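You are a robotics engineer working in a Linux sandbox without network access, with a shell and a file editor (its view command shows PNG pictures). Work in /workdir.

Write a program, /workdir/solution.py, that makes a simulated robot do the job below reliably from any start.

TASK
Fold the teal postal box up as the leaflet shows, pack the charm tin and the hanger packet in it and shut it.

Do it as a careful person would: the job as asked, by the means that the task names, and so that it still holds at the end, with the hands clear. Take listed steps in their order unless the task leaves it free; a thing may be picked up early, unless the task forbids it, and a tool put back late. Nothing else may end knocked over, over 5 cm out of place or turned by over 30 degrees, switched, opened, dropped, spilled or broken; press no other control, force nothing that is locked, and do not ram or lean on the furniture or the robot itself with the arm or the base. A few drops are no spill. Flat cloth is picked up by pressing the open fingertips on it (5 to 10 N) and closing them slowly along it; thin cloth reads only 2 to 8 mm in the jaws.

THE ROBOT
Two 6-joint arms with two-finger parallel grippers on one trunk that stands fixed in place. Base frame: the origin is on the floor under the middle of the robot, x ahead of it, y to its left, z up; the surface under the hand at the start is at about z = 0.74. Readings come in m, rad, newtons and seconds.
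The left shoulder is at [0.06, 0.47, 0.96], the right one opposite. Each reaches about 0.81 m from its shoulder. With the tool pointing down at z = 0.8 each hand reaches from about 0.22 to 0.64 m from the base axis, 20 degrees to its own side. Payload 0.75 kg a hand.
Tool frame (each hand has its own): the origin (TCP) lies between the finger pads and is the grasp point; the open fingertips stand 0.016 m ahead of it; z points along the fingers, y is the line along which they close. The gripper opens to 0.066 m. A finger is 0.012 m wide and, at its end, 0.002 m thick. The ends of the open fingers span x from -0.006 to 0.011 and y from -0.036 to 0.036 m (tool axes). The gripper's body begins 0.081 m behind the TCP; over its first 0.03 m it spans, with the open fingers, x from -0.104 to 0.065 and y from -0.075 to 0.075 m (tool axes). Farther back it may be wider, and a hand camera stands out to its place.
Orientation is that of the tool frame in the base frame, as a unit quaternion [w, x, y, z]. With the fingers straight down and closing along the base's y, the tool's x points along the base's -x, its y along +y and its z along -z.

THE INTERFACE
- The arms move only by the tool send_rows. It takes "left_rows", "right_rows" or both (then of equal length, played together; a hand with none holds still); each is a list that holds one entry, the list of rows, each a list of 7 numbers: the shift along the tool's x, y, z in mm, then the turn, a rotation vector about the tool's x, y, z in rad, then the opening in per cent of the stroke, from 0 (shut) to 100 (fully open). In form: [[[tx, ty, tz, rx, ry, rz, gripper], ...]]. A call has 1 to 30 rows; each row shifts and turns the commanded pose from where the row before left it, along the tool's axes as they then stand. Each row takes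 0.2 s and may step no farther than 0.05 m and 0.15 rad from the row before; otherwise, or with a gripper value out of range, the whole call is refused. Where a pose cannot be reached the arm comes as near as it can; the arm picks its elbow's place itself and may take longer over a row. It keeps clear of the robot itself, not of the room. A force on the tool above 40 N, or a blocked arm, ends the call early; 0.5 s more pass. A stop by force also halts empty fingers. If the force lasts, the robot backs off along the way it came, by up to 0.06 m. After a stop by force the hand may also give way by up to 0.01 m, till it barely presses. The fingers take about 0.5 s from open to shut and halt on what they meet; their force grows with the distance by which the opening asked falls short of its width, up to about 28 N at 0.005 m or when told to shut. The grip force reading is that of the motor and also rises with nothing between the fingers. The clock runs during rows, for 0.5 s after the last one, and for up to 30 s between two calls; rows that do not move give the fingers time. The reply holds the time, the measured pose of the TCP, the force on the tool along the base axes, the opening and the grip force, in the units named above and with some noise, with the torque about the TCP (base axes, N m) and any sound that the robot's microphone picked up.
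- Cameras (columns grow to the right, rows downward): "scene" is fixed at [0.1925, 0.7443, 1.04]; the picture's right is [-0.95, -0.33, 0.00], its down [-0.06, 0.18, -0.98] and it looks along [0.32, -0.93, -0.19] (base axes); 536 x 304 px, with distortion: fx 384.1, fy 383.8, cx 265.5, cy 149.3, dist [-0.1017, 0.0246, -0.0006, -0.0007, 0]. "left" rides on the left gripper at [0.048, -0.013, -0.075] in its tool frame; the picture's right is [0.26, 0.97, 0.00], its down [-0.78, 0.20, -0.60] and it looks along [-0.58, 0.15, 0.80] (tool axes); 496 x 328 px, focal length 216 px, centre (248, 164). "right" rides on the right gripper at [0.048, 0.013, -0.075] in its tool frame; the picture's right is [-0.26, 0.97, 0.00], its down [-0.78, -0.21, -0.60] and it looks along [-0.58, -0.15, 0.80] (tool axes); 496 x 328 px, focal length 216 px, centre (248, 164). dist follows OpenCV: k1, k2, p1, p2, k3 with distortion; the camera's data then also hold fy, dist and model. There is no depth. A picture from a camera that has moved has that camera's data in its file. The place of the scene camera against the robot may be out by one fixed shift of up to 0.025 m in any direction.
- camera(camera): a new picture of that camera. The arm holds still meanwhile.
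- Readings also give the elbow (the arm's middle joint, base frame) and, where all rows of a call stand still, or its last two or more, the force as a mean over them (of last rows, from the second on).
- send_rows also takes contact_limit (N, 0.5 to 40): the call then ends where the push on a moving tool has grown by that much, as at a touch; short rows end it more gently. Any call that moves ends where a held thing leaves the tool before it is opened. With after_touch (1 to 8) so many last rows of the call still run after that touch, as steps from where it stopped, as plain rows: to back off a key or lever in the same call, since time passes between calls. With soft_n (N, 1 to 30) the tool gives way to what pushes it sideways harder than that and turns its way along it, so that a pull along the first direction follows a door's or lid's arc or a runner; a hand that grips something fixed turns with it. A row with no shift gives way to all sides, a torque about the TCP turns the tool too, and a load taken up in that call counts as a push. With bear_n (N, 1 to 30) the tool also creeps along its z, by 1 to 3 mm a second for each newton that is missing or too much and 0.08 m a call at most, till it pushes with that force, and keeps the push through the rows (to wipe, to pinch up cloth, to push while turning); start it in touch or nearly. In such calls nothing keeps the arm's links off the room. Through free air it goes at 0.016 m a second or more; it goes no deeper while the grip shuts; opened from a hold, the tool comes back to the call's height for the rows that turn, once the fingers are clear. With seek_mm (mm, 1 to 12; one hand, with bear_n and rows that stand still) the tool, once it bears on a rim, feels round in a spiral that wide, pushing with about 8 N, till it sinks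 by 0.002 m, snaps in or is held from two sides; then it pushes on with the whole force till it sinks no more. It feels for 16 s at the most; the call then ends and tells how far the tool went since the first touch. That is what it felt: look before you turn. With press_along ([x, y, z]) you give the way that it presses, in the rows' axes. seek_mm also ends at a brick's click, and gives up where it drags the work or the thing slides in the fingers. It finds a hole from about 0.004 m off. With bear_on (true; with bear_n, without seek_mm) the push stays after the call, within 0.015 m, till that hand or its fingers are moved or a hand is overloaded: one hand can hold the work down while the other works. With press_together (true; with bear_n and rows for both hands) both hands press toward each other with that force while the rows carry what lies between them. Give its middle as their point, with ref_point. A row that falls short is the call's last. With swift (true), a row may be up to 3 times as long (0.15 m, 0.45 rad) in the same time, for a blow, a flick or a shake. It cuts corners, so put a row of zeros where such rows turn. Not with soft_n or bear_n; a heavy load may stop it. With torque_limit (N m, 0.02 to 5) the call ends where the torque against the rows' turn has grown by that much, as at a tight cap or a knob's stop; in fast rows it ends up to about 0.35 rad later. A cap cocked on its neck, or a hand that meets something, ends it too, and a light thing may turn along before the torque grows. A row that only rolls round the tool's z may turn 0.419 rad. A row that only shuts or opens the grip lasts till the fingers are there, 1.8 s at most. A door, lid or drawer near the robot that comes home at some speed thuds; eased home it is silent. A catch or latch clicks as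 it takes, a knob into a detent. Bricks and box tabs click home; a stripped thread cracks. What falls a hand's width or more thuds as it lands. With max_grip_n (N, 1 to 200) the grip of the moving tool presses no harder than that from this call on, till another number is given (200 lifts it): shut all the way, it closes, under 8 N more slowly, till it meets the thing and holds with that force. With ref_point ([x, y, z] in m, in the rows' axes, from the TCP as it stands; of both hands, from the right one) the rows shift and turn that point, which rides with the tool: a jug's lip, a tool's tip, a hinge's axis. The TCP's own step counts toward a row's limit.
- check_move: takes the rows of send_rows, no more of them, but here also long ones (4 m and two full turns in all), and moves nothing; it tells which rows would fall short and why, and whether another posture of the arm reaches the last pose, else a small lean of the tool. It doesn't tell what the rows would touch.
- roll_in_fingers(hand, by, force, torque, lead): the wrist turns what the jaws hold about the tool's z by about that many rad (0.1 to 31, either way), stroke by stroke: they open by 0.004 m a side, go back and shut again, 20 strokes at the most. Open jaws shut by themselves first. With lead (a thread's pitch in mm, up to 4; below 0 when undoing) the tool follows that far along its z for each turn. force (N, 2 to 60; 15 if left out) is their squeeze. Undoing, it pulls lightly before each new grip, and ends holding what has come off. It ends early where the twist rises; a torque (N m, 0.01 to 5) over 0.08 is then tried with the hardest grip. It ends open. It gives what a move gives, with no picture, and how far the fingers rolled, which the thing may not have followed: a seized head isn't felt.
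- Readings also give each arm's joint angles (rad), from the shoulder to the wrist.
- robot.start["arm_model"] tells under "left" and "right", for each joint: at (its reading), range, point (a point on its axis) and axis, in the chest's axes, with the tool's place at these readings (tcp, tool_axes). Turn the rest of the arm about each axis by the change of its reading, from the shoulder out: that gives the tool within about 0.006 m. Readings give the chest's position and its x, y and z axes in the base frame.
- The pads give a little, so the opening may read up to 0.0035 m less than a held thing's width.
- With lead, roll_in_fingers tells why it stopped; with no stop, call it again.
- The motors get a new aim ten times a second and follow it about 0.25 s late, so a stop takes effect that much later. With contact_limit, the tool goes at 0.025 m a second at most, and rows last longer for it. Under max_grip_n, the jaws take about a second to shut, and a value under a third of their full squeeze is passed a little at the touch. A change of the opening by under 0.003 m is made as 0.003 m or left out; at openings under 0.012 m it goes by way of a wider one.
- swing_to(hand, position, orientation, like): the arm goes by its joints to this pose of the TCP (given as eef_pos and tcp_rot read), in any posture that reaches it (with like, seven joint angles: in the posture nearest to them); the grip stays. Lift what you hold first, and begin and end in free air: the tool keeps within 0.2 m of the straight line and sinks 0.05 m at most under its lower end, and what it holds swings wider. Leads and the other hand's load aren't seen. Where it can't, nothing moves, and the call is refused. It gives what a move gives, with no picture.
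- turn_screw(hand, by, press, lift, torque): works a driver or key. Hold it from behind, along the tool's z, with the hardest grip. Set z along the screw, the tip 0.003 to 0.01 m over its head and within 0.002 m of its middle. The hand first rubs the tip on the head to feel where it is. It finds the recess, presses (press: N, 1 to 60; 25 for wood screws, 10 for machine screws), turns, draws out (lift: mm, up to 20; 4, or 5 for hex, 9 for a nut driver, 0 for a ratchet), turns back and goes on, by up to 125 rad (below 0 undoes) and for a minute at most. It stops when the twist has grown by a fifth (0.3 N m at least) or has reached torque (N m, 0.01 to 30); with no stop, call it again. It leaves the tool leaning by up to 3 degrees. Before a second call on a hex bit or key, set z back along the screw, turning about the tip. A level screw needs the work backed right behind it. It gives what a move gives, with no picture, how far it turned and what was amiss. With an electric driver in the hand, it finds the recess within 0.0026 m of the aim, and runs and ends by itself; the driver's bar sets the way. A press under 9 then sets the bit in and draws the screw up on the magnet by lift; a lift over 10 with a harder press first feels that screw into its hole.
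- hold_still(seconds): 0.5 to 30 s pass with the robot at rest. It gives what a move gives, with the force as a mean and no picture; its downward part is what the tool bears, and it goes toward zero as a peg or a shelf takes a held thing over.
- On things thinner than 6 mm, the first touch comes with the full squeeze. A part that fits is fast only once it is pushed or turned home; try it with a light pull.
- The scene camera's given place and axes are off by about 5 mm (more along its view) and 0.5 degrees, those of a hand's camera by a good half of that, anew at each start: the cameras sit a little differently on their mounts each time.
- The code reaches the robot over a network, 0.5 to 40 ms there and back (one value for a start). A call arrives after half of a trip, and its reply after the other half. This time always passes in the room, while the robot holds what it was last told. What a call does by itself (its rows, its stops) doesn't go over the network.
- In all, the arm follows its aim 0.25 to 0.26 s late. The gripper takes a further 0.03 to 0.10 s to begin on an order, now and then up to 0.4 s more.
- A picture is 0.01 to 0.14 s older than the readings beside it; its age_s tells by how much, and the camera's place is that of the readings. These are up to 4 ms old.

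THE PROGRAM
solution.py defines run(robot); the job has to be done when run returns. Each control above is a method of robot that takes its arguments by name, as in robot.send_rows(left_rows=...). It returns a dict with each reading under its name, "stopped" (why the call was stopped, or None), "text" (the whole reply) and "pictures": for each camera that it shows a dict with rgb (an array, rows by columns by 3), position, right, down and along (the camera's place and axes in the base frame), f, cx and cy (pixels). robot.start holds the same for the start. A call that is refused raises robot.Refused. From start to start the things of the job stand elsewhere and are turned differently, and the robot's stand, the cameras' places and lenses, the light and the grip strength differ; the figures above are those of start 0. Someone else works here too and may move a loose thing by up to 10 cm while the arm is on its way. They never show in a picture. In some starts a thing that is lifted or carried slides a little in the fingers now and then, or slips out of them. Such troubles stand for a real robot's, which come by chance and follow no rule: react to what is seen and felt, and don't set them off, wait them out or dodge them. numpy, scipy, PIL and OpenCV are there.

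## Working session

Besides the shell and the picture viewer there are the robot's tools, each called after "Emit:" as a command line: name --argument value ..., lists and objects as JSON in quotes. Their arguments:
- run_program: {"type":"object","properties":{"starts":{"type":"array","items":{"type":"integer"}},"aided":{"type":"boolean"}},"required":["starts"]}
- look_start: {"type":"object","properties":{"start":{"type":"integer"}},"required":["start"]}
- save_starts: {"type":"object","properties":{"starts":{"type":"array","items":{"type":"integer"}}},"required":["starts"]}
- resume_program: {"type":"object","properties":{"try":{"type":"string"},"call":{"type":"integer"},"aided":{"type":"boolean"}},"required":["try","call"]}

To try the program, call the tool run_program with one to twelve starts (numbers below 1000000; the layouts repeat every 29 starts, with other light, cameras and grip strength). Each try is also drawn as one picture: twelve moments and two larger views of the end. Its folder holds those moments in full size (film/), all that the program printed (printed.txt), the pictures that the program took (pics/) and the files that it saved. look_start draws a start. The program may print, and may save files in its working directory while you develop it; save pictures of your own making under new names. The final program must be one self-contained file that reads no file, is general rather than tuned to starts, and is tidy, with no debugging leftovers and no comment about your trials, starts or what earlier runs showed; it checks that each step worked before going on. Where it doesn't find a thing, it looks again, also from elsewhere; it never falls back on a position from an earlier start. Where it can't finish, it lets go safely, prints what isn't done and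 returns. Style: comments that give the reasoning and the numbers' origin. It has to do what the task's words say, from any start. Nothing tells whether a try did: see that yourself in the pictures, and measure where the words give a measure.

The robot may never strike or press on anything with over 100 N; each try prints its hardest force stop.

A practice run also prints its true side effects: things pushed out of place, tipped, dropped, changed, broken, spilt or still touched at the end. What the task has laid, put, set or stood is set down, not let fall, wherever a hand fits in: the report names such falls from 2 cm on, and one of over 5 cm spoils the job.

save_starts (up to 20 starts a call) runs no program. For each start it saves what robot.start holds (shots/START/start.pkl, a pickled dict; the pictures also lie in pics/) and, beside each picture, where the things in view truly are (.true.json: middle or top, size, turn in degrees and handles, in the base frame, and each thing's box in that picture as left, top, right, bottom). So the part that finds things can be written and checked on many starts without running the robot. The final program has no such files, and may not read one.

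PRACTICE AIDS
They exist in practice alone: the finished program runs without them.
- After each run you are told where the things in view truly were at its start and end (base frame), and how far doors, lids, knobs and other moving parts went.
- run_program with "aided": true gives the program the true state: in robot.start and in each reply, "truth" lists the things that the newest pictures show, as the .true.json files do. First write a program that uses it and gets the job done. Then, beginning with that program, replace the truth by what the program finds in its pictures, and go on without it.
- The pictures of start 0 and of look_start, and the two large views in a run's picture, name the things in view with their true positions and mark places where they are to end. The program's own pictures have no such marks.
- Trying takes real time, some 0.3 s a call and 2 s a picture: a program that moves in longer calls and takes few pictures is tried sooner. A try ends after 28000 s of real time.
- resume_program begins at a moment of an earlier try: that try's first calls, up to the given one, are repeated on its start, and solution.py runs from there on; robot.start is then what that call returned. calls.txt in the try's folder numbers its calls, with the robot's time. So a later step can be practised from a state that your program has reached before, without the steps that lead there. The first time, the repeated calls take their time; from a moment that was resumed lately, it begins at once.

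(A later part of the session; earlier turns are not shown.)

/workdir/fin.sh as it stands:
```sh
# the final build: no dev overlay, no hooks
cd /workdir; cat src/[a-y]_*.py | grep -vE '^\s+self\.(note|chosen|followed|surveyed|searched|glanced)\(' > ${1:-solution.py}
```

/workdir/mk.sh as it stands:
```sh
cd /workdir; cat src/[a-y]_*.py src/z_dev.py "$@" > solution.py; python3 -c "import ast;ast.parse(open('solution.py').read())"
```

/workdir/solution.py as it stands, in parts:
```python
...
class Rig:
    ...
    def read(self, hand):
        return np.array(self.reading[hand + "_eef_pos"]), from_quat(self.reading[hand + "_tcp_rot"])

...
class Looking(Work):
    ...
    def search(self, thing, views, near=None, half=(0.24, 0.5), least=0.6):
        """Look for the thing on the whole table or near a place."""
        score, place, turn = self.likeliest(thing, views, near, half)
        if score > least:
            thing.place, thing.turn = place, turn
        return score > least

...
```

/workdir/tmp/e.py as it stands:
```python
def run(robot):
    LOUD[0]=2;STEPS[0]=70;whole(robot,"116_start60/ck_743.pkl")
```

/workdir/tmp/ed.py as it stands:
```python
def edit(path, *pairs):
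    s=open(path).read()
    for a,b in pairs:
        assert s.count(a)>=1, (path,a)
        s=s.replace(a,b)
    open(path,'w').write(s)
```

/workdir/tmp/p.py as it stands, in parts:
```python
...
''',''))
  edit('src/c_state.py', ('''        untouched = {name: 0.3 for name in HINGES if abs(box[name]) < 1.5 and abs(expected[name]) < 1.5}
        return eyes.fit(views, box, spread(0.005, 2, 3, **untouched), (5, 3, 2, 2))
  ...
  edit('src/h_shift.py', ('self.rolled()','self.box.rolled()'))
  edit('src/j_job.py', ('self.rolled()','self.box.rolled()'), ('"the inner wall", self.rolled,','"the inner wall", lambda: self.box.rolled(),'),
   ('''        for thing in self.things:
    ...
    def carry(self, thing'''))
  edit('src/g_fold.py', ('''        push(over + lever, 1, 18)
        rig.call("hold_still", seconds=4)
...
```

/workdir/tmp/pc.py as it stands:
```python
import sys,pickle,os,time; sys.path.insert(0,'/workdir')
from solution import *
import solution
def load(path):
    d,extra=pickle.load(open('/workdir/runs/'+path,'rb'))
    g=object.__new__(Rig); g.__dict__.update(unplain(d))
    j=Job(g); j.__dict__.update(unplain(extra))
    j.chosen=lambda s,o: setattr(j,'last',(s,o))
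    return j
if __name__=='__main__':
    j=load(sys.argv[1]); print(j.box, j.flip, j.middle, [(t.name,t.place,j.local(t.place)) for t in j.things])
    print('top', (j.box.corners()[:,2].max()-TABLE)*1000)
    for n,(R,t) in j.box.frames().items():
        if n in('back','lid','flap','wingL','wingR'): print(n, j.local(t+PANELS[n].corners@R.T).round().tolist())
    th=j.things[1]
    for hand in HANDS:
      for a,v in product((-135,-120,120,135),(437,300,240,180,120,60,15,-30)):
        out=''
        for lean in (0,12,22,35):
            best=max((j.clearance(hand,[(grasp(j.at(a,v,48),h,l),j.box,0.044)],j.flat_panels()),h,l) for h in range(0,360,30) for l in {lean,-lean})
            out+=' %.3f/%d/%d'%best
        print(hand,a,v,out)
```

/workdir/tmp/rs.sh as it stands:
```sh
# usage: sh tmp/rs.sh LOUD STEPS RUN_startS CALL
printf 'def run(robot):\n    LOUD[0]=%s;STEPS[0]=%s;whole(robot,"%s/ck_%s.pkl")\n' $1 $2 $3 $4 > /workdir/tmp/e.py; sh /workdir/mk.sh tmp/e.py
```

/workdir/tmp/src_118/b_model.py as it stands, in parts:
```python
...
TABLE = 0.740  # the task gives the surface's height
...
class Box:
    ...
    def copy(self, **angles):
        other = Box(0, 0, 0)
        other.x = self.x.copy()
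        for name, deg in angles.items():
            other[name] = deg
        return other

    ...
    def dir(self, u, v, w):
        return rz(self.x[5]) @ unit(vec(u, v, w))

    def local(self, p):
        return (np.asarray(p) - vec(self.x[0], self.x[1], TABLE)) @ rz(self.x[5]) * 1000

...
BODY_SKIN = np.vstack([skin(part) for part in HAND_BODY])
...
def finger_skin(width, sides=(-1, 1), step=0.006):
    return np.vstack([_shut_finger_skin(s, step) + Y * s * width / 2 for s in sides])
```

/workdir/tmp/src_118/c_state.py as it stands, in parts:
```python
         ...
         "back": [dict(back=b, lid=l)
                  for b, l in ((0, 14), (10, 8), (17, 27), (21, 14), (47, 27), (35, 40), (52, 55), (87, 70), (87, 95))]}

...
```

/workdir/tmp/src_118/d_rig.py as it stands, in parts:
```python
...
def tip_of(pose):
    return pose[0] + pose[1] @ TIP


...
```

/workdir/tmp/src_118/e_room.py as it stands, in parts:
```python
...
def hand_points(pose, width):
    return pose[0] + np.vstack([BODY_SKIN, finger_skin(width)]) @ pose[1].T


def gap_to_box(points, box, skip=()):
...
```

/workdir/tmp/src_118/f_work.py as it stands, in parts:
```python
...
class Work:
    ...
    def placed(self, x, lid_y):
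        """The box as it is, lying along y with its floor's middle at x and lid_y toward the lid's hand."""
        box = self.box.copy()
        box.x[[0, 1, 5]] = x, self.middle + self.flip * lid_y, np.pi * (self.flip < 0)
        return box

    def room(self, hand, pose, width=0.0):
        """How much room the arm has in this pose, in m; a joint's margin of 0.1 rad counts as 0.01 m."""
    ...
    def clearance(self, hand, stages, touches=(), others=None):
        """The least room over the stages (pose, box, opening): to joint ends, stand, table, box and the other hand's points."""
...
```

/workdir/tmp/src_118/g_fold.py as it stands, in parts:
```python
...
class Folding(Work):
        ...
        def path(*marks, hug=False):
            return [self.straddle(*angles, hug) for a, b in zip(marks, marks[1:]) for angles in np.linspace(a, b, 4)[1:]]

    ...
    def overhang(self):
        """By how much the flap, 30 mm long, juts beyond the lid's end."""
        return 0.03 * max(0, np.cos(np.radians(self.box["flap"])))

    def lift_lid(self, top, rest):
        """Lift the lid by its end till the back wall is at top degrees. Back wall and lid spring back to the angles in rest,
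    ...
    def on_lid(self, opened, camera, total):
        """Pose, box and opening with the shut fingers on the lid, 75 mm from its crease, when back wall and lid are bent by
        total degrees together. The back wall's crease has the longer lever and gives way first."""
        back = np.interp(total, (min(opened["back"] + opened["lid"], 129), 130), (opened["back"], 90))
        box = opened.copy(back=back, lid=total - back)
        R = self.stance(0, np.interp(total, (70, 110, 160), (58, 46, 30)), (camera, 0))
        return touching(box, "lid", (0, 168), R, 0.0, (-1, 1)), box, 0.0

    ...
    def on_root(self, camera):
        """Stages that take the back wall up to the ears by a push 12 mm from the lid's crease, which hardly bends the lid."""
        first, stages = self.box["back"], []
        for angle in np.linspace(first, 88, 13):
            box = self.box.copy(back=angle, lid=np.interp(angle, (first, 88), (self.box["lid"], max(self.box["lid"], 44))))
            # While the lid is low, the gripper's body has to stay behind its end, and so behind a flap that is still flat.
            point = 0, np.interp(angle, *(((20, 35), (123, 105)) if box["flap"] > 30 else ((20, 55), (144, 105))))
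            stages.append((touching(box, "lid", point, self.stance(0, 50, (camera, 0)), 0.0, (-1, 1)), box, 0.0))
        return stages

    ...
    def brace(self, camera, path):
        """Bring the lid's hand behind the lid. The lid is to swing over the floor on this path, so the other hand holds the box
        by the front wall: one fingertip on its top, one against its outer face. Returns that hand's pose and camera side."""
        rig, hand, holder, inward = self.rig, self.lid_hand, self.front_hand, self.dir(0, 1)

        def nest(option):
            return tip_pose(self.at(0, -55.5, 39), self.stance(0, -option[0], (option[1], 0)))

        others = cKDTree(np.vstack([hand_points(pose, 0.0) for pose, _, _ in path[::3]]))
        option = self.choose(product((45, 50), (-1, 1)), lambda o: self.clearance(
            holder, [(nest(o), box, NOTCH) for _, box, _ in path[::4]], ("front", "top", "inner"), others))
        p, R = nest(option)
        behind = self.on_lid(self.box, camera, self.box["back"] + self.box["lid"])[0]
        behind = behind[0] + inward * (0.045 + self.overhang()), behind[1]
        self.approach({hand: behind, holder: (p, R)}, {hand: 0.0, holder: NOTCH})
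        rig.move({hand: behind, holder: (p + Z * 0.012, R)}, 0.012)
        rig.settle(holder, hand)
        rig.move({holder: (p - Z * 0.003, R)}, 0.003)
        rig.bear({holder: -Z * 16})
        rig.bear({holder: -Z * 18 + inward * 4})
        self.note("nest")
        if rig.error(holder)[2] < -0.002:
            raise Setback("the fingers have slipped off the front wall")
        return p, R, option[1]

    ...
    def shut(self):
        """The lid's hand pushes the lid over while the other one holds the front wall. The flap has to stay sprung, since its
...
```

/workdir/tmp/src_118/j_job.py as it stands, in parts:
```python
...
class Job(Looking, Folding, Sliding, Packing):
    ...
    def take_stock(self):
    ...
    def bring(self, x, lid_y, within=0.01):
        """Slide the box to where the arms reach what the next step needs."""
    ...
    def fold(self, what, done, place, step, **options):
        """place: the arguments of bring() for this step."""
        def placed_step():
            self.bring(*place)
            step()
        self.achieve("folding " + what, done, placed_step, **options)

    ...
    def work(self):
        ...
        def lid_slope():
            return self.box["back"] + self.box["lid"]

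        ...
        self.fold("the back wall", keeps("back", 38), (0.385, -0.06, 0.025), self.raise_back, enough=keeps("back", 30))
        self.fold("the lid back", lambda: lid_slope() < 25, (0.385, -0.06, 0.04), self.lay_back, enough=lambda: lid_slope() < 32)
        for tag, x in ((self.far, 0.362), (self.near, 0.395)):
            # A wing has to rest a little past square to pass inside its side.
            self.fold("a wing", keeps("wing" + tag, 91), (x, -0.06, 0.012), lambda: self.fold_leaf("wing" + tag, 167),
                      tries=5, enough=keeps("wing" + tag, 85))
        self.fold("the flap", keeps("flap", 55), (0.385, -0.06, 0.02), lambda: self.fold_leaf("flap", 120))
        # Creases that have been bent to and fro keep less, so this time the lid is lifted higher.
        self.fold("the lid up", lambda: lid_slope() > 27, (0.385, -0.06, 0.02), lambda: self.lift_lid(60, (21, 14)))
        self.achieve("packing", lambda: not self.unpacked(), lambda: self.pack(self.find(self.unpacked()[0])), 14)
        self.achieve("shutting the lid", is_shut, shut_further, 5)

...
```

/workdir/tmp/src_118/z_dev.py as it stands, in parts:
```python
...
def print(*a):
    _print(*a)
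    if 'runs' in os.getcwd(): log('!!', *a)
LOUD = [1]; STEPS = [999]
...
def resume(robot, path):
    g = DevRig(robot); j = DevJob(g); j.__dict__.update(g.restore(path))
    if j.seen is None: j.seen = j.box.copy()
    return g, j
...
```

View /workdir/runs/118_start116/film.png

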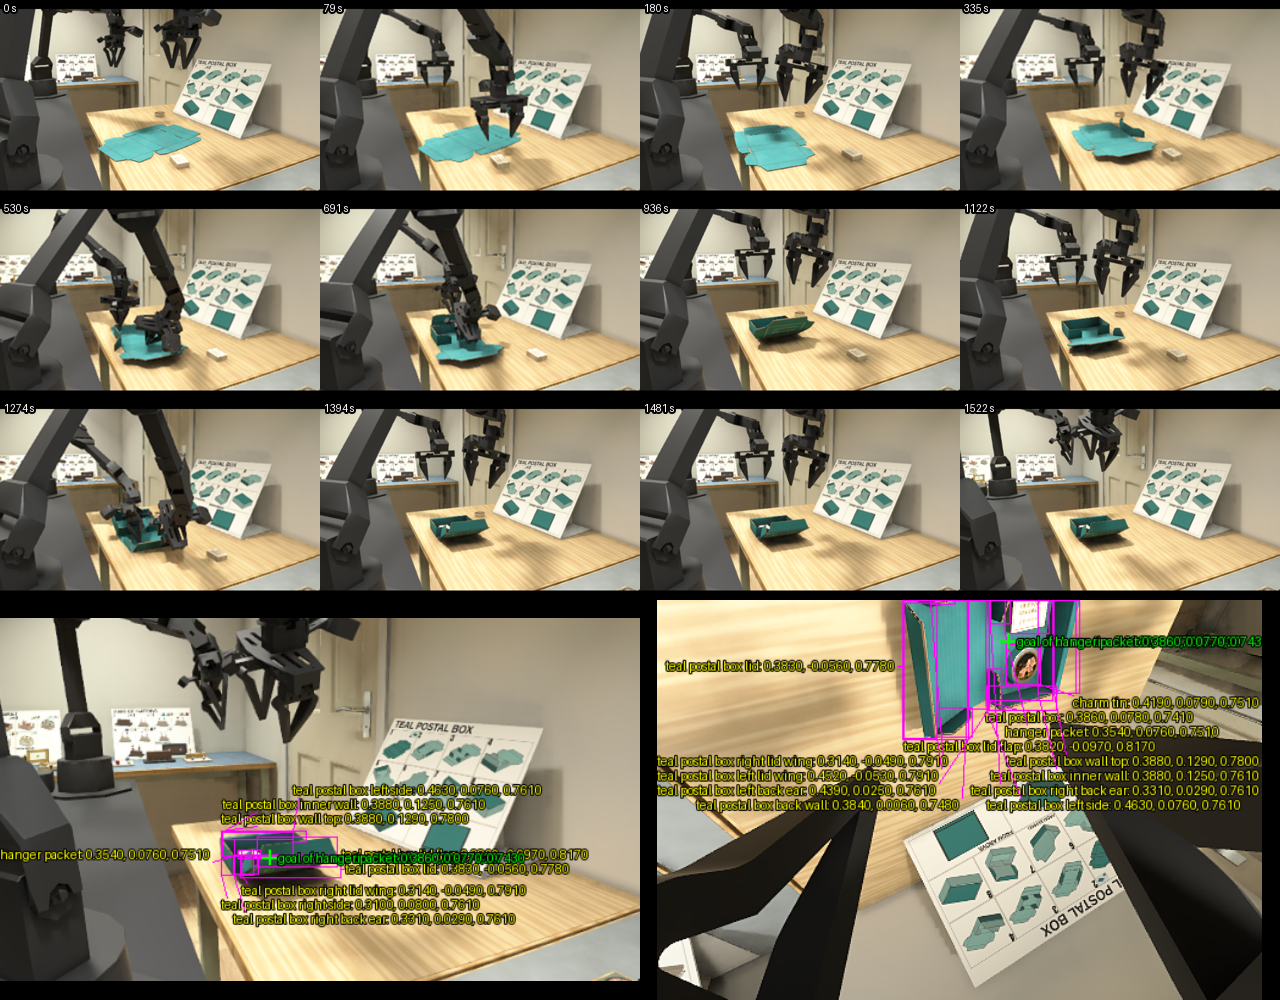

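```bash
cd /workdir && sh tmp/rs.sh 1 70 117_start60 948 && cat > tmp/dry2.py <<'E'
import sys; sys.path.insert(0,'/workdir/tmp')
from pc import *
j0=load('117_start60/ck_948.pkl')
for back,lid,flap in ((18,26,68),(21,15,68),(21,13,68),(18.7,13,63),(18.8,10,67),(16,10,63),(14,10,63)):
    j=load('117_start60/ck_948.pkl'); j.box=j.placed(0.385,-0.06).copy(back=back,lid=lid,flap=flap)
    hand=j.lid_hand; opened=j.box.copy(back=max(j.box['back'],50)); first=opened['back']+opened['lid']
    for c in (-1,1):
        st=j.on_root(c)[::4]+[j.on_lid(opened,c,t) for t in np.linspace(first,180,7)]
        out=[]
        for pose,box,w in st[:6]:
            body,fing=(pose[0]+part@pose[1].T for part in (BODY_SKIN,finger_skin(w)))
            out.append('%.0f/%.0f/%.0f'%(1e3*j.room(hand,pose,w),1e3*(body[:,2].min()-TABLE-0.005),1e3*(gap_to_box(body,box)-0.005)))
        print(back,lid,flap,c,'%.3f'%j.clearance(hand,st,('back','lid','flap')),' '.join(out), j.local(tip_of(st[0][0])).round())
E
python3 tmp/dry2.py
```

```text
18 26 68 -1 0.008 48/14/8 43/33/14 42/44/47 40/46/61 53/86/42 45/104/50 [ -0. 127.  19.]
18 26 68 1 -0.522 47/14/8 43/33/14 41/44/47 36/46/61 52/86/42 24/104/50 [ -0. 127.  19.]
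21 15 68 -1 -0.001 48/2/-1 43/33/10 42/44/43 40/46/61 57/77/40 48/98/42 [ -0. 132.   7.]
21 15 68 1 -0.521 48/2/-1 43/33/10 41/44/43 36/46/61 57/77/40 39/98/42 [ -0. 132.   7.]
21 13 68 -1 -0.003 48/-1/-3 43/33/9 42/44/42 40/46/61 57/75/37 49/96/40 [ -0. 133.   4.]
21 13 68 1 -0.521 48/-1/-3 43/33/9 41/44/42 36/46/61 57/75/37 41/96/40 [ -0. 133.   4.]
18.7 13 63 -1 -0.006 47/-6/-5 44/32/7 42/44/41 40/46/61 57/75/37 49/96/40 [  0. 135.  -1.]
18.7 13 63 1 -0.521 47/-6/-5 43/32/7 41/44/41 36/46/61 57/75/37 41/96/40 [  0. 135.  -1.]
18.8 10 67 -1 -0.012 45/-12/-5 44/32/5 42/44/40 40/46/61 58/73/39 50/94/40 [  0. 137.  -7.]
18.8 10 67 1 -0.521 46/-12/-5 43/32/5 41/44/40 36/46/61 57/73/40 45/94/41 [  0. 137.  -7.]
16 10 63 -1 -0.019 43/-19/-6 44/30/2 42/44/39 40/46/61 58/73/39 50/94/40 [  0. 138. -14.]
16 10 63 1 -0.521 44/-19/-6 43/30/2 41/44/39 36/46/61 57/73/40 45/94/41 [  0. 138. -14.]
14 10 63 -1 -0.023 42/-23/-5 44/29/1 42/44/38 40/46/61 58/73/39 50/94/40 [  0. 138. -19.]
14 10 63 1 -0.521 43/-23/-5 43/29/1 41/44/38 36/46/61 57/73/40 45/94/41 [  0. 138. -19.]
```

```bash
cd /workdir && python3 - <<'E'
import sys; sys.path.insert(0,'tmp')
from ed import edit
edit('src/g_fold.py',
('''        """Stages that take the back wall up to the ears by a push 12 mm from the lid's crease, which hardly bends the lid."""
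        first, stages = self.box["back"], []
''','''        """Stages that take the back wall up to the ears by a push 12 mm from the lid's crease, which hardly bends the lid.
        The fingers slope by 40 degrees, so on their way in they wedge a lower lid up to 42 degrees."""
        first, stages = max(self.box["back"], 42 - self.box["lid"]), []
'''),
('''        behind = self.on_lid(self.box, camera, self.box["back"] + self.box["lid"])[0]
''','''        behind = self.on_lid(self.box, camera, max(self.box["back"] + self.box["lid"], 30))[0]  # lower, the hand meets the table
'''))
edit('src/j_job.py',
('''        self.fold("the lid up", lambda: lid_slope() > 27, (0.385, -0.06, 0.02), lambda: self.lift_lid(60, (21, 14)))
''','''        self.fold("the lid up", lambda: lid_slope() > 26, (0.385, -0.06, 0.02), lambda: self.lift_lid(60, (20, 13)),
                  tries=3, enough=lambda: lid_slope() > 20)
'''))
edit('src/c_state.py',('(21, 14), ','(20, 13), '))
E
cat > tmp/e.py <<'E'
def run(robot):
    LOUD[0]=2
    g,j=resume(robot,"116_start60/ck_743.pkl")
    j.lift_lid(36,(14,10)); j.take_stock()
    j.bring(0.385,-0.06,0.025)
    j.shut(); j.take_stock(); print('level',j.level)
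E
sh mk.sh tmp/e.py; sed -i 's/(14,10,63))/(14,10,63),(12,8,63),(10,7,70))/; s/for c in (-1,1)/for c in (-1,)/' tmp/dry2.py; cat >> tmp/dry2.py <<'E'
    b=j.on_lid(j.box,-1,max(back+lid,30))[0]; b=b[0]+j.dir(0,1)*(0.045+j.overhang()),b[1]
    pts=hand_points(b,0.0); print('     behind',j.local(tip_of(b)).round(),'low %.0f'%(1e3*(pts[:,2].min()-TABLE)),'gap %.0f'%(1e3*gap_to_box(pts,j.box)))
E
python3 tmp/dry2.py
```

```text
18 26 68 -1 0.008 48/14/8 43/33/14 42/44/47 40/46/61 53/86/42 45/104/50 [ -0. 127.  19.]
     behind [ -0. 207.  60.] low 44 gap 46
21 15 68 -1 -0.001 47/11/-1 43/36/13 41/45/46 40/46/61 57/77/40 48/98/42 [ -0. 121.  15.]
     behind [ -0. 214.  50.] low 34 gap 46
21 13 68 -1 -0.004 47/11/-4 43/36/13 41/45/46 40/46/61 57/75/37 49/96/40 [ -0. 119.  15.]
     behind [ -0. 216.  47.] low 31 gap 46
18.7 13 63 -1 -0.006 47/11/-6 43/36/13 41/45/46 40/46/61 57/75/37 49/96/40 [ -0. 119.  15.]
     behind [ -0. 220.  42.] low 26 gap 48
18.8 10 67 -1 -0.005 46/10/-5 43/37/13 41/45/46 40/46/61 58/73/39 50/94/40 [ -0. 115.  14.]
     behind [ -0. 219.  40.] low 24 gap 44
16 10 63 -1 -0.005 46/10/-5 43/37/13 41/45/46 40/46/61 58/73/39 50/94/40 [ -0. 115.  14.]
     behind [ -0. 222.  39.] low 23 gap 41
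14 10 63 -1 -0.005 46/10/-5 43/37/13 41/45/46 40/46/61 58/73/39 50/94/40 [ -0. 115.  14.]
     behind [ -0. 222.  39.] low 23 gap 38
12 8 63 -1 -0.006 46/9/-6 43/38/13 41/46/46 40/46/61 58/72/41 51/92/41 [ -0. 112.  14.]
     behind [ -0. 221.  39.] low 23 gap 34
10 7 70 -1 -0.006 46/9/-6 43/38/13 41/46/46 40/46/61 58/71/39 51/91/42 [ -0. 111.  14.]
     behind [ -0. 218.  39.] low 24 gap 29
```

```bash
cd /workdir && python3 - <<'E'
import sys; sys.path.insert(0,'tmp')
from ed import edit
edit('src/g_fold.py',
('''            # While the lid is low, the gripper's body has to stay behind its end, and so behind a flap that is still flat.
            point = 0, np.interp(angle, *(((20, 35), (123, 105)) if box["flap"] > 30 else ((20, 55), (144, 105))))
''','''            # The gripper's body has to stay behind lid and flap, whose end draws back by 0.9 mm for each degree that they rise.
            point = 0, max(105, 157 + 1000 * self.overhang() - 0.9 * (angle + box["lid"]))
'''))
E
sh mk.sh tmp/e.py; sed -i 's/(10,7,70))/(10,7,70),(18,26,0),(16,15,0),(22,30,0),(46,27,0),(50,40,70),(20,13,55),(20,13,80))/' tmp/dry2.py; python3 tmp/dry2.py
```

```text
18 26 68 -1 0.014 48/19/14 43/33/14 42/44/47 40/46/61 53/86/42 45/104/50 [ -0. 131.  23.]
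     behind [ -0. 207.  60.] low 44 gap 46
21 15 68 -1 0.013 48/23/14 43/36/13 41/45/46 40/46/61 57/77/40 48/98/42 [ -0. 132.  27.]
     behind [ -0. 214.  50.] low 34 gap 46
21 13 68 -1 0.013 48/24/14 43/36/13 41/45/46 40/46/61 57/75/37 49/96/40 [ -0. 131.  28.]
     behind [ -0. 216.  47.] low 31 gap 46
18.7 13 63 -1 0.013 48/25/13 43/37/14 41/45/46 40/46/61 57/75/37 49/96/40 [ -0. 133.  30.]
     behind [ -0. 220.  42.] low 26 gap 48
18.8 10 67 -1 0.013 48/26/14 43/37/13 41/45/46 40/46/61 58/73/39 50/94/40 [ -0. 130.  30.]
     behind [ -0. 219.  40.] low 24 gap 44
16 10 63 -1 0.013 48/27/13 43/38/14 41/45/46 40/46/61 58/73/39 50/94/40 [ -0. 132.  32.]
     behind [ -0. 222.  39.] low 23 gap 41
14 10 63 -1 0.013 48/27/13 43/38/14 41/45/46 40/46/61 58/73/39 50/94/40 [ -0. 132.  32.]
     behind [ -0. 222.  39.] low 23 gap 38
12 8 63 -1 0.013 48/28/13 43/38/14 41/46/46 40/46/61 58/72/41 51/92/41 [ -0. 131.  33.]
     behind [ -0. 221.  39.] low 23 gap 34
10 7 70 -1 0.013 48/27/14 43/38/13 41/46/46 40/46/61 58/71/39 51/91/42 [ -0. 128.  31.]
     behind [ -0. 218.  39.] low 24 gap 29
18 26 0 -1 0.003 49/33/6 44/48/3 42/44/42 40/46/61 53/86/42 45/104/50 [ -0. 143.  38.]
     behind [ -0. 226.  60.] low 44 gap 55
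16 15 0 -1 0.002 49/38/7 44/52/2 41/45/41 40/46/61 57/77/35 48/98/42 [ -0. 143.  42.]
     behind [ -0. 238.  39.] low 23 gap 48
22 30 0 -1 0.001 48/41/1 44/46/5 41/44/47 40/46/61 51/90/40 44/106/52 [ -0. 129.  45.]
     behind [ -0. 215.  72.] low 56 gap 60
46 27 0 -1 0.004 44/51/4 42/42/23 41/46/59 40/46/61 52/87/42 44/105/50 [-0. 93. 55.]
     behind [ -0. 182. 100.] low 86 gap 72
50 40 70 -1 0.026 43/38/31 42/44/48 41/46/65 40/46/61 46/97/47 42/110/59 [-0. 82. 43.]
     behind [ -0. 138. 106.] low 102 gap 55
20 13 55 -1 0.014 48/28/14 43/40/15 41/45/46 40/46/61 57/75/37 49/96/40 [ -0. 135.  33.]
     behind [ -0. 223.  45.] low 29 gap 51
20 13 80 -1 0.011 48/19/11 43/36/13 41/45/46 40/46/61 57/75/37 49/96/40 [ -0. 127.  24.]
     behind [ -0. 211.  45.] low 29 gap 41
```

```bash
cd /workdir && cat > tmp/dry3.py <<'E'
import sys; sys.path.insert(0,'/workdir/tmp')
from pc import *
class Halt(Exception): pass
def halt(*a,**k): raise Halt
r=np.random.default_rng(0)
for ck in ('117_start60/ck_948.pkl','110_start40/ck_691.pkl'):
  for name,draw in (('raise_back',lambda:dict(back=r.uniform(12,38),lid=r.uniform(16,32),flap=r.uniform(-3,5),wingL=0,wingR=0)),
                    ('lay_back',lambda:dict(back=r.uniform(30,54),lid=r.uniform(18,34),flap=0,wingL=0,wingR=0)),
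                    ('lift_lid',lambda:dict(back=r.uniform(4,15),lid=r.uniform(4,11),flap=r.uniform(55,78))),
                    ('shut',lambda:dict(back=r.uniform(12,26),lid=r.uniform(8,18),flap=r.uniform(55,78)))):
    worst=[];fails=[]
    for k in range(14):
        j=load(ck); j.things=[]; st=draw(); j.box=j.placed(0.385+r.uniform(-.025,.025),-0.06+r.uniform(-.04,.04)).copy(**st); j.box.x[5]+=r.uniform(-.07,.07); out=[]
        j.chosen=lambda s,o: out.append(s); j.approach=halt
        try: getattr(j,name)(*((60,(20,13)) if name=='lift_lid' else ()))
        except Halt: pass
        except Setback as e: fails.append((st,j.box.x[:2].round(3),out))
        worst.append(out[:2]+[1]*(2-len(out)))
    print(ck,j.flip,name,'min',(np.min(worst,0)*1e3).round(),'median',(np.median(worst,0)*1e3).round(),fails)
E
python3 tmp/dry3.py
```

```text
117_start60/ck_948.pkl -1 raise_back min [-1. 23.] median [ 2. 23.] []
117_start60/ck_948.pkl -1 lay_back min [24.  9.] median [44.  9.] []
117_start60/ck_948.pkl -1 lift_lid min [13.  2.] median [17.  2.] []
117_start60/ck_948.pkl -1 shut min [ 6. 14.] median [13. 15.] []
110_start40/ck_691.pkl -1 raise_back min [-0. 23.] median [ 2. 23.] []
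110_start40/ck_691.pkl -1 lay_back min [42. 10.] median [45. 10.] []
110_start40/ck_691.pkl -1 lift_lid min [13.  2.] median [18.  2.] []
110_start40/ck_691.pkl -1 shut min [12. 13.] median [13. 14.] []
```

Emit:
resume_program --try "116_start60" --call 743 --aided true

```text
start 60: the program ran to its end; ended at 1264 s after 133 calls; force stops 0; side effects: none; picture: runs/119_start60/film.png
truly, at the start (base frame, m): teal postal box middle [0.399, 0.024, 0.741], turned -123.0 degrees; charm tin middle [0.493, 0.212, 0.748], turned -138.0 degrees; teal postal box inside top [0.4, 0.023, 0.743], turned -123.0 degrees; hanger packet middle [0.531, -0.323, 0.748], turned 20.0 degrees; teal postal box right lid wing middle [0.472, -0.128, 0.741], turned to 0.0 degrees (shut 90.0, open 0.0); teal postal box right back ear middle [0.407, -0.097, 0.741], turned to 0.0 degrees (shut 90.0, open 0.0); teal postal box right side middle [0.346, -0.057, 0.741], turned to 0.0 degrees (shut 90.0, open 0.0); teal postal box wall top middle [0.318, 0.077, 0.741], turned to -0.0 degrees (shut 90.0, open 0.0); teal postal box inner wall middle [0.299, 0.089, 0.741], turned to 0.0 degrees (shut 90.0, open 0.0); teal postal box front wall middle [0.337, 0.064, 0.741], turned to -0.0 degrees (shut 90.0, open 0.0); teal postal box left front ear middle [0.389, 0.145, 0.741], turned to -0.0 degrees (shut 90.0, open 0.0); teal postal box lid middle [0.518, -0.055, 0.741], turned to -0.0 degrees (shut 90.0, open 0.0); teal postal box back wall middle [0.46, -0.017, 0.741], turned to -0.0 degrees (shut 90.0, open 0.0); teal postal box lid flap middle [0.571, -0.09, 0.741], turned to 0.0 degrees (shut 90.0, open 0.0); teal postal box left side middle [0.451, 0.104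, 0.741], turned to 0.0 degrees (shut 90.0, open 0.0); teal postal box right front ear middle [0.283, -0.015, 0.741], turned to -0.0 degrees (shut 90.0, open 0.0)
truly, at the end (base frame, m): charm tin middle [0.5, 0.239, 0.748], turned -137.0 degrees; teal postal box inside top [0.392, 0.071, 0.743], turned 178.0 degrees; hanger packet middle [0.531, -0.323, 0.748], turned 20.0 degrees; teal postal box wall top middle [0.394, 0.123, 0.781], turned to 79.6 degrees (shut 90.0, open 0.0); teal postal box back wall middle [0.39, 0.017, 0.761], turned to 86.9 degrees (shut 90.0, open 0.0); teal postal box front wall middle [0.395, 0.127, 0.761], turned to 89.3 degrees (shut 90.0, open 0.0); teal postal box inner wall middle [0.394, 0.12, 0.763], turned to 99.2 degrees (shut 90.0, open 0.0); teal postal box lid flap middle [0.394, 0.115, 0.762], turned to 84.6 degrees (shut 90.0, open 0.0); teal postal box lid middle [0.392, 0.065, 0.779], turned to 94.8 degrees (shut 90.0, open 0.0); teal postal box right side middle [0.316, 0.075, 0.761], turned to 90.9 degrees (shut 90.0, open 0.0); teal postal box left side middle [0.469, 0.069, 0.761], turned to 90.5 degrees (shut 90.0, open 0.0); box leaflet middle [0.791, 0.046, 0.873], turned -92.0 degrees
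truly, parts that move: teal postal box right lid wing turns from 90 (shut) to 0 (open) degrees: 0 at the start, 0 to 100 on the way, 99.6 at the end; teal postal box right back ear turns from 90 (shut) to 0 (open) degrees: 0 at the start, 0 to 90.1 on the way, 89.3 at the end; teal postal box right side turns from 90 (shut) to 0 (open) degrees: 0 at the start, 0 to 90.9 on the way, 90.9 at the end; teal postal box wall top turns from 90 (shut) to 0 (open) degrees: -0 at the start, -0 to 79.6 on the way, 79.6 at the end; teal postal box inner wall turns from 90 (shut) to 0 (open) degrees: 0 at the start, 0 to 100.3 on the way, 99.2 at the end; teal postal box front wall turns from 90 (shut) to 0 (open) degrees: -0 at the start, -0 to 90.6 on the way, 89.3 at the end; teal postal box left front ear turns from 90 (shut) to 0 (open) degrees: -0 at the start, -0 to -0 on the way, -0 at the end; teal postal box lid turns from 90 (shut) to 0 (open) degrees: -0 at the start, -0 to 95 on the way, 94.8 at the end
level True
```

```bash
cd /workdir; cut -c1-200 runs/119_start60/log.txt | head -40; ls runs | tail -3
```

```text
  chose -1 0.019
  chose ((0, 5), 25, 0, -90) 0.009
     k113 #760 e[ 1.2 -0.4  0.3] push[ 0. -0.  1.] w66/65 
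     k116 #764 e[ 1.4 -1.1 -0.5] push[ 0. -1.  1.] w63/63 back=24 lid=13 
     k119 #768 e[ 1.7 -0.5 -1.7] push[ 0. -1.  1.] w63/61 back=34 lid=16 
     k122 #772 e[ 2.  -1.1  0.4] push[ 0. -2.  1.] w57/58 back=46 lid=20 
  inspect #780 (0.391 0.069 178) back=19 lid=13  | m0.78 [0.2 0.8] 0.2 wingL~106
  chose -1 0.013
  chose (45, -1) 0.015
nest   #789 F [  0.2 -56.1  38.4] e[ 0.2 -0.6  2.4] F[  3   8 -24] L [  1.4 214.4  42.5] e[ 1.4 -1.   0.5] F[-1  2  1] (0.393 0.068 177) 
     k125 #793 e[ 0.8 -1.7 -0.8] push[ 0. -2.  1.] w0/0 back=34 lid=17 
     k128 #797 e[-0.3  0.4 -0.6] push[ 0. -1.  0.] w0/0 back=47 lid=20 
     k131 #802 e[ 1.6 -0.5 -0.3] push[ 0. -4. -0.] w0/0 back=66 tilt1
     k134 #806 e[ 1.9  1.  -3.2] push[ 0. -4. -2.] w0/0 back=83 
root   #809 F [  0.1 -55.6  38.5] e[ 0.1 -0.1  2.5] F[  3   7 -23] L [ 1.5 54.  45.3] e[ 1.5  5.3 -4.8] F[ 1 -7 -2] back=91 lid=21 
     k137 #814 e[ 0.8 -0.9 -0.4] push[ 0. -2.  1.] w0/0 back=49 lid=15 
     k140 #818 e[ 3.5 -0.5 -1.3] push[ 0. -2.  0.] w0/0 back=62 lid=16 
     k143 #822 e[ 2.   1.1 -2.3] push[ 0. -1. -0.] w0/0 back=72 lid=20 
     k146 #826 e[ 2.5  1.5 -1.8] push[ 0. -2. -1.] w0/0 back=83 lid=24 
     k149 #830 e[-0.7  1.7 -2.7] push[ 0. -1. -1.] w0/0 back=91 lid=32 
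     k152 #834 e[-1.2  3.2 -3.1] push[ 0. -1. -2.] w0/0 lid=50 
half   #836 F [  0.1 -55.5  38.4] e[ 0.1 -0.   2.4] F[  2   7 -23] L [ 1.3 -3.6 80.6] e[ 1.4  2.8 -3.8] F[ 0 -1  0] lid=56 
over   #841 F [  0.2 -78.   54.8] e[ 0.2 -0.7 -0.1] F[0 1 0] L [ 1.  -4.5 80.7] e[ 1.1  1.9 -3.7] F[-1  0  1] 
tuck   #843 F [ -3.3 -65.   46. ] e[-3.3  0.3 -1.2] F[ 2  2 -1] L [ 0.8 -4.8 80.8] e[ 0.9  1.6 -3.6] F[-1  1  2] flap=76 
tuck   #845 F [ -3.6 -52.7  38.4] e[-3.6 -0.2 -1. ] F[ 3  6 -2] L [ 1.2 -5.1 81.4] e[ 1.3  1.2 -3. ] F[-2  0  2] (0.393 0.070 177) flap=107 
tuck   #847 F [ -3.9 -49.9  21. ] e[-3.9  0.4 -0.4] F[ 3  4 -3] L [  0.5 -10.1  71.5] e[ 0.5  2.3 -3. ] F[ 0 -3 -2] lid=65 
tuck   #849 F [ -3.7 -51.3  20.1] e[-3.7 -0.5 -0.4] F[ 4  3 -3] L [  0.5 -14.2  67.1] e[ 0.6  1.3 -0.5] F[ 1 -4 -6] (0.392 0.072 178) lid=68 
     k155 #852 e[-0.5  2.1 -2. ] push[-0. -1. -5.] w0/0 lid=75 flap=113 
in     #854 F [ -3.7 -51.5  20. ] e[-3.7 -0.7 -0.6] F[ 4  3 -3] L [  0.6 -16.3  57.4] e[ 0.6  2.3 -0.6] F[ 2 -5 -7] flap=115 
out    #857 F [ -3.6 -56.1  22.8] e[-3.6 -1.8 -2.4] F[ 2  2 -1] L [  0.4 -15.1  52.8] e[ 0.4  3.5 -5.2] F[ 0 -1 -2] (0.393 0.074 178) back=86 lid=85 flap=108 
out    #859 F [ -1.2 -61.9  29.5] e[-1.2 -2.5 -0.6] F[ 3  4 -3] L [  0.7 -14.7  51.8] e[ 0.7  3.9 -6.3] F[ 0  0 -1] (0.393 0.072 178) flap=91 
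out    #861 F [ -2.7 -67.   35.2] e[-2.7 -1.4 -0.8] F[ 3  3 -3] L [  0.6 -14.7  51.4] e[ 0.7  3.9 -6.6] F[ 0  0 -1] lid=86 
off    #863 F [ -3.  -94.5  65.8] e[-3.   0.1 -0.2] F[ 3  2 -3] L [  0.6 -14.7  51.2] e[ 0.7  3.9 -6.8] F[-1  0 -1] 
     k158 #866 e[ 0.5  4.8 -6.9] push[-0. -0. -3.] w0/0 back=88 lid=95 flap=85 
down   #868 F [ -3.8 -94.7  66.7] e[-3.8 -0.1  0.7] F[ 5  4 -6] L [  0.5 -18.4  39.9] e[ 0.5  2.3 -1.8] F[ 1 -3 -1] 
  inspect #876  | m0.89 [0.5 1.3] 0.2 wingL~106
!! level True
118_start118
118_start119
119_start60
```

```bash
cd /workdir && sh fin.sh && python3 - <<'E'
import ast,re
s=open('solution.py').read(); t=ast.parse(s)
print('lines',s.count('\n'),'long',[i+1 for i,l in enumerate(s.split('\n')) if len(l)>130])
words=re.findall(r'\w+',s)
from collections import Counter
c=Counter(words)
print('defined once only:',[n.name for n in ast.walk(t) if isinstance(n,(ast.FunctionDef,ast.ClassDef)) and c[n.name]<2])
for f in ast.walk(t):
    if isinstance(f,ast.FunctionDef):
        st={n.id for n in ast.walk(f) if isinstance(n,ast.Name) and isinstance(n.ctx,ast.Store)}; ld={n.id for n in ast.walk(f) if isinstance(n,ast.Name) and isinstance(n.ctx,ast.Load)}
        if st-ld-{'_'}: print('unused in',f.name,st-ld-{'_'})
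print([l for l in s.split('\n') if re.search(r'DEV|truth|pickle|open\(|self\.note|\btrial|\brun \d|start \d',l)])
E
python3 -c "import solution" && cp solution.py tmp/final_120.py && rm -rf tmp/src_120 && cp -r src tmp/src_120; diff tmp/final_118.py solution.py
```

```text
lines 2492 long []
defined once only: ['__getitem__', '__setitem__']
[]
662c662
<                   for b, l in ((0, 14), (10, 8), (17, 27), (21, 14), (47, 27), (35, 40), (52, 55), (87, 70), (87, 95))]}
---
>                   for b, l in ((0, 14), (10, 8), (17, 27), (20, 13), (47, 27), (35, 40), (52, 55), (87, 70), (87, 95))]}
1778,1779c1778,1780
<         """Stages that take the back wall up to the ears by a push 12 mm from the lid's crease, which hardly bends the lid."""
<         first, stages = self.box["back"], []
---
>         """Stages that take the back wall up to the ears by a push 12 mm from the lid's crease, which hardly bends the lid.
>         The fingers slope by 40 degrees, so on their way in they wedge a lower lid up to 42 degrees."""
>         first, stages = max(self.box["back"], 42 - self.box["lid"]), []
1782,1783c1783,1784
<             # While the lid is low, the gripper's body has to stay behind its end, and so behind a flap that is still flat.
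<             point = 0, np.interp(angle, *(((20, 35), (123, 105)) if box["flap"] > 30 else ((20, 55), (144, 105))))
---
>             # The gripper's body has to stay behind lid and flap, whose end draws back by 0.9 mm for each degree that they rise.
>             point = 0, max(105, 157 + 1000 * self.overhang() - 0.9 * (angle + box["lid"]))
1810c1811
<         behind = self.on_lid(self.box, camera, self.box["back"] + self.box["lid"])[0]
---
>         behind = self.on_lid(self.box, camera, max(self.box["back"] + self.box["lid"], 30))[0]  # lower, the hand meets the table
2470c2471,2472
<         self.fold("the lid up", lambda: lid_slope() > 27, (0.385, -0.06, 0.02), lambda: self.lift_lid(60, (21, 14)))
---
>         self.fold("the lid up", lambda: lid_slope() > 26, (0.385, -0.06, 0.02), lambda: self.lift_lid(60, (20, 13)),
>                   tries=3, enough=lambda: lid_slope() > 20)
```

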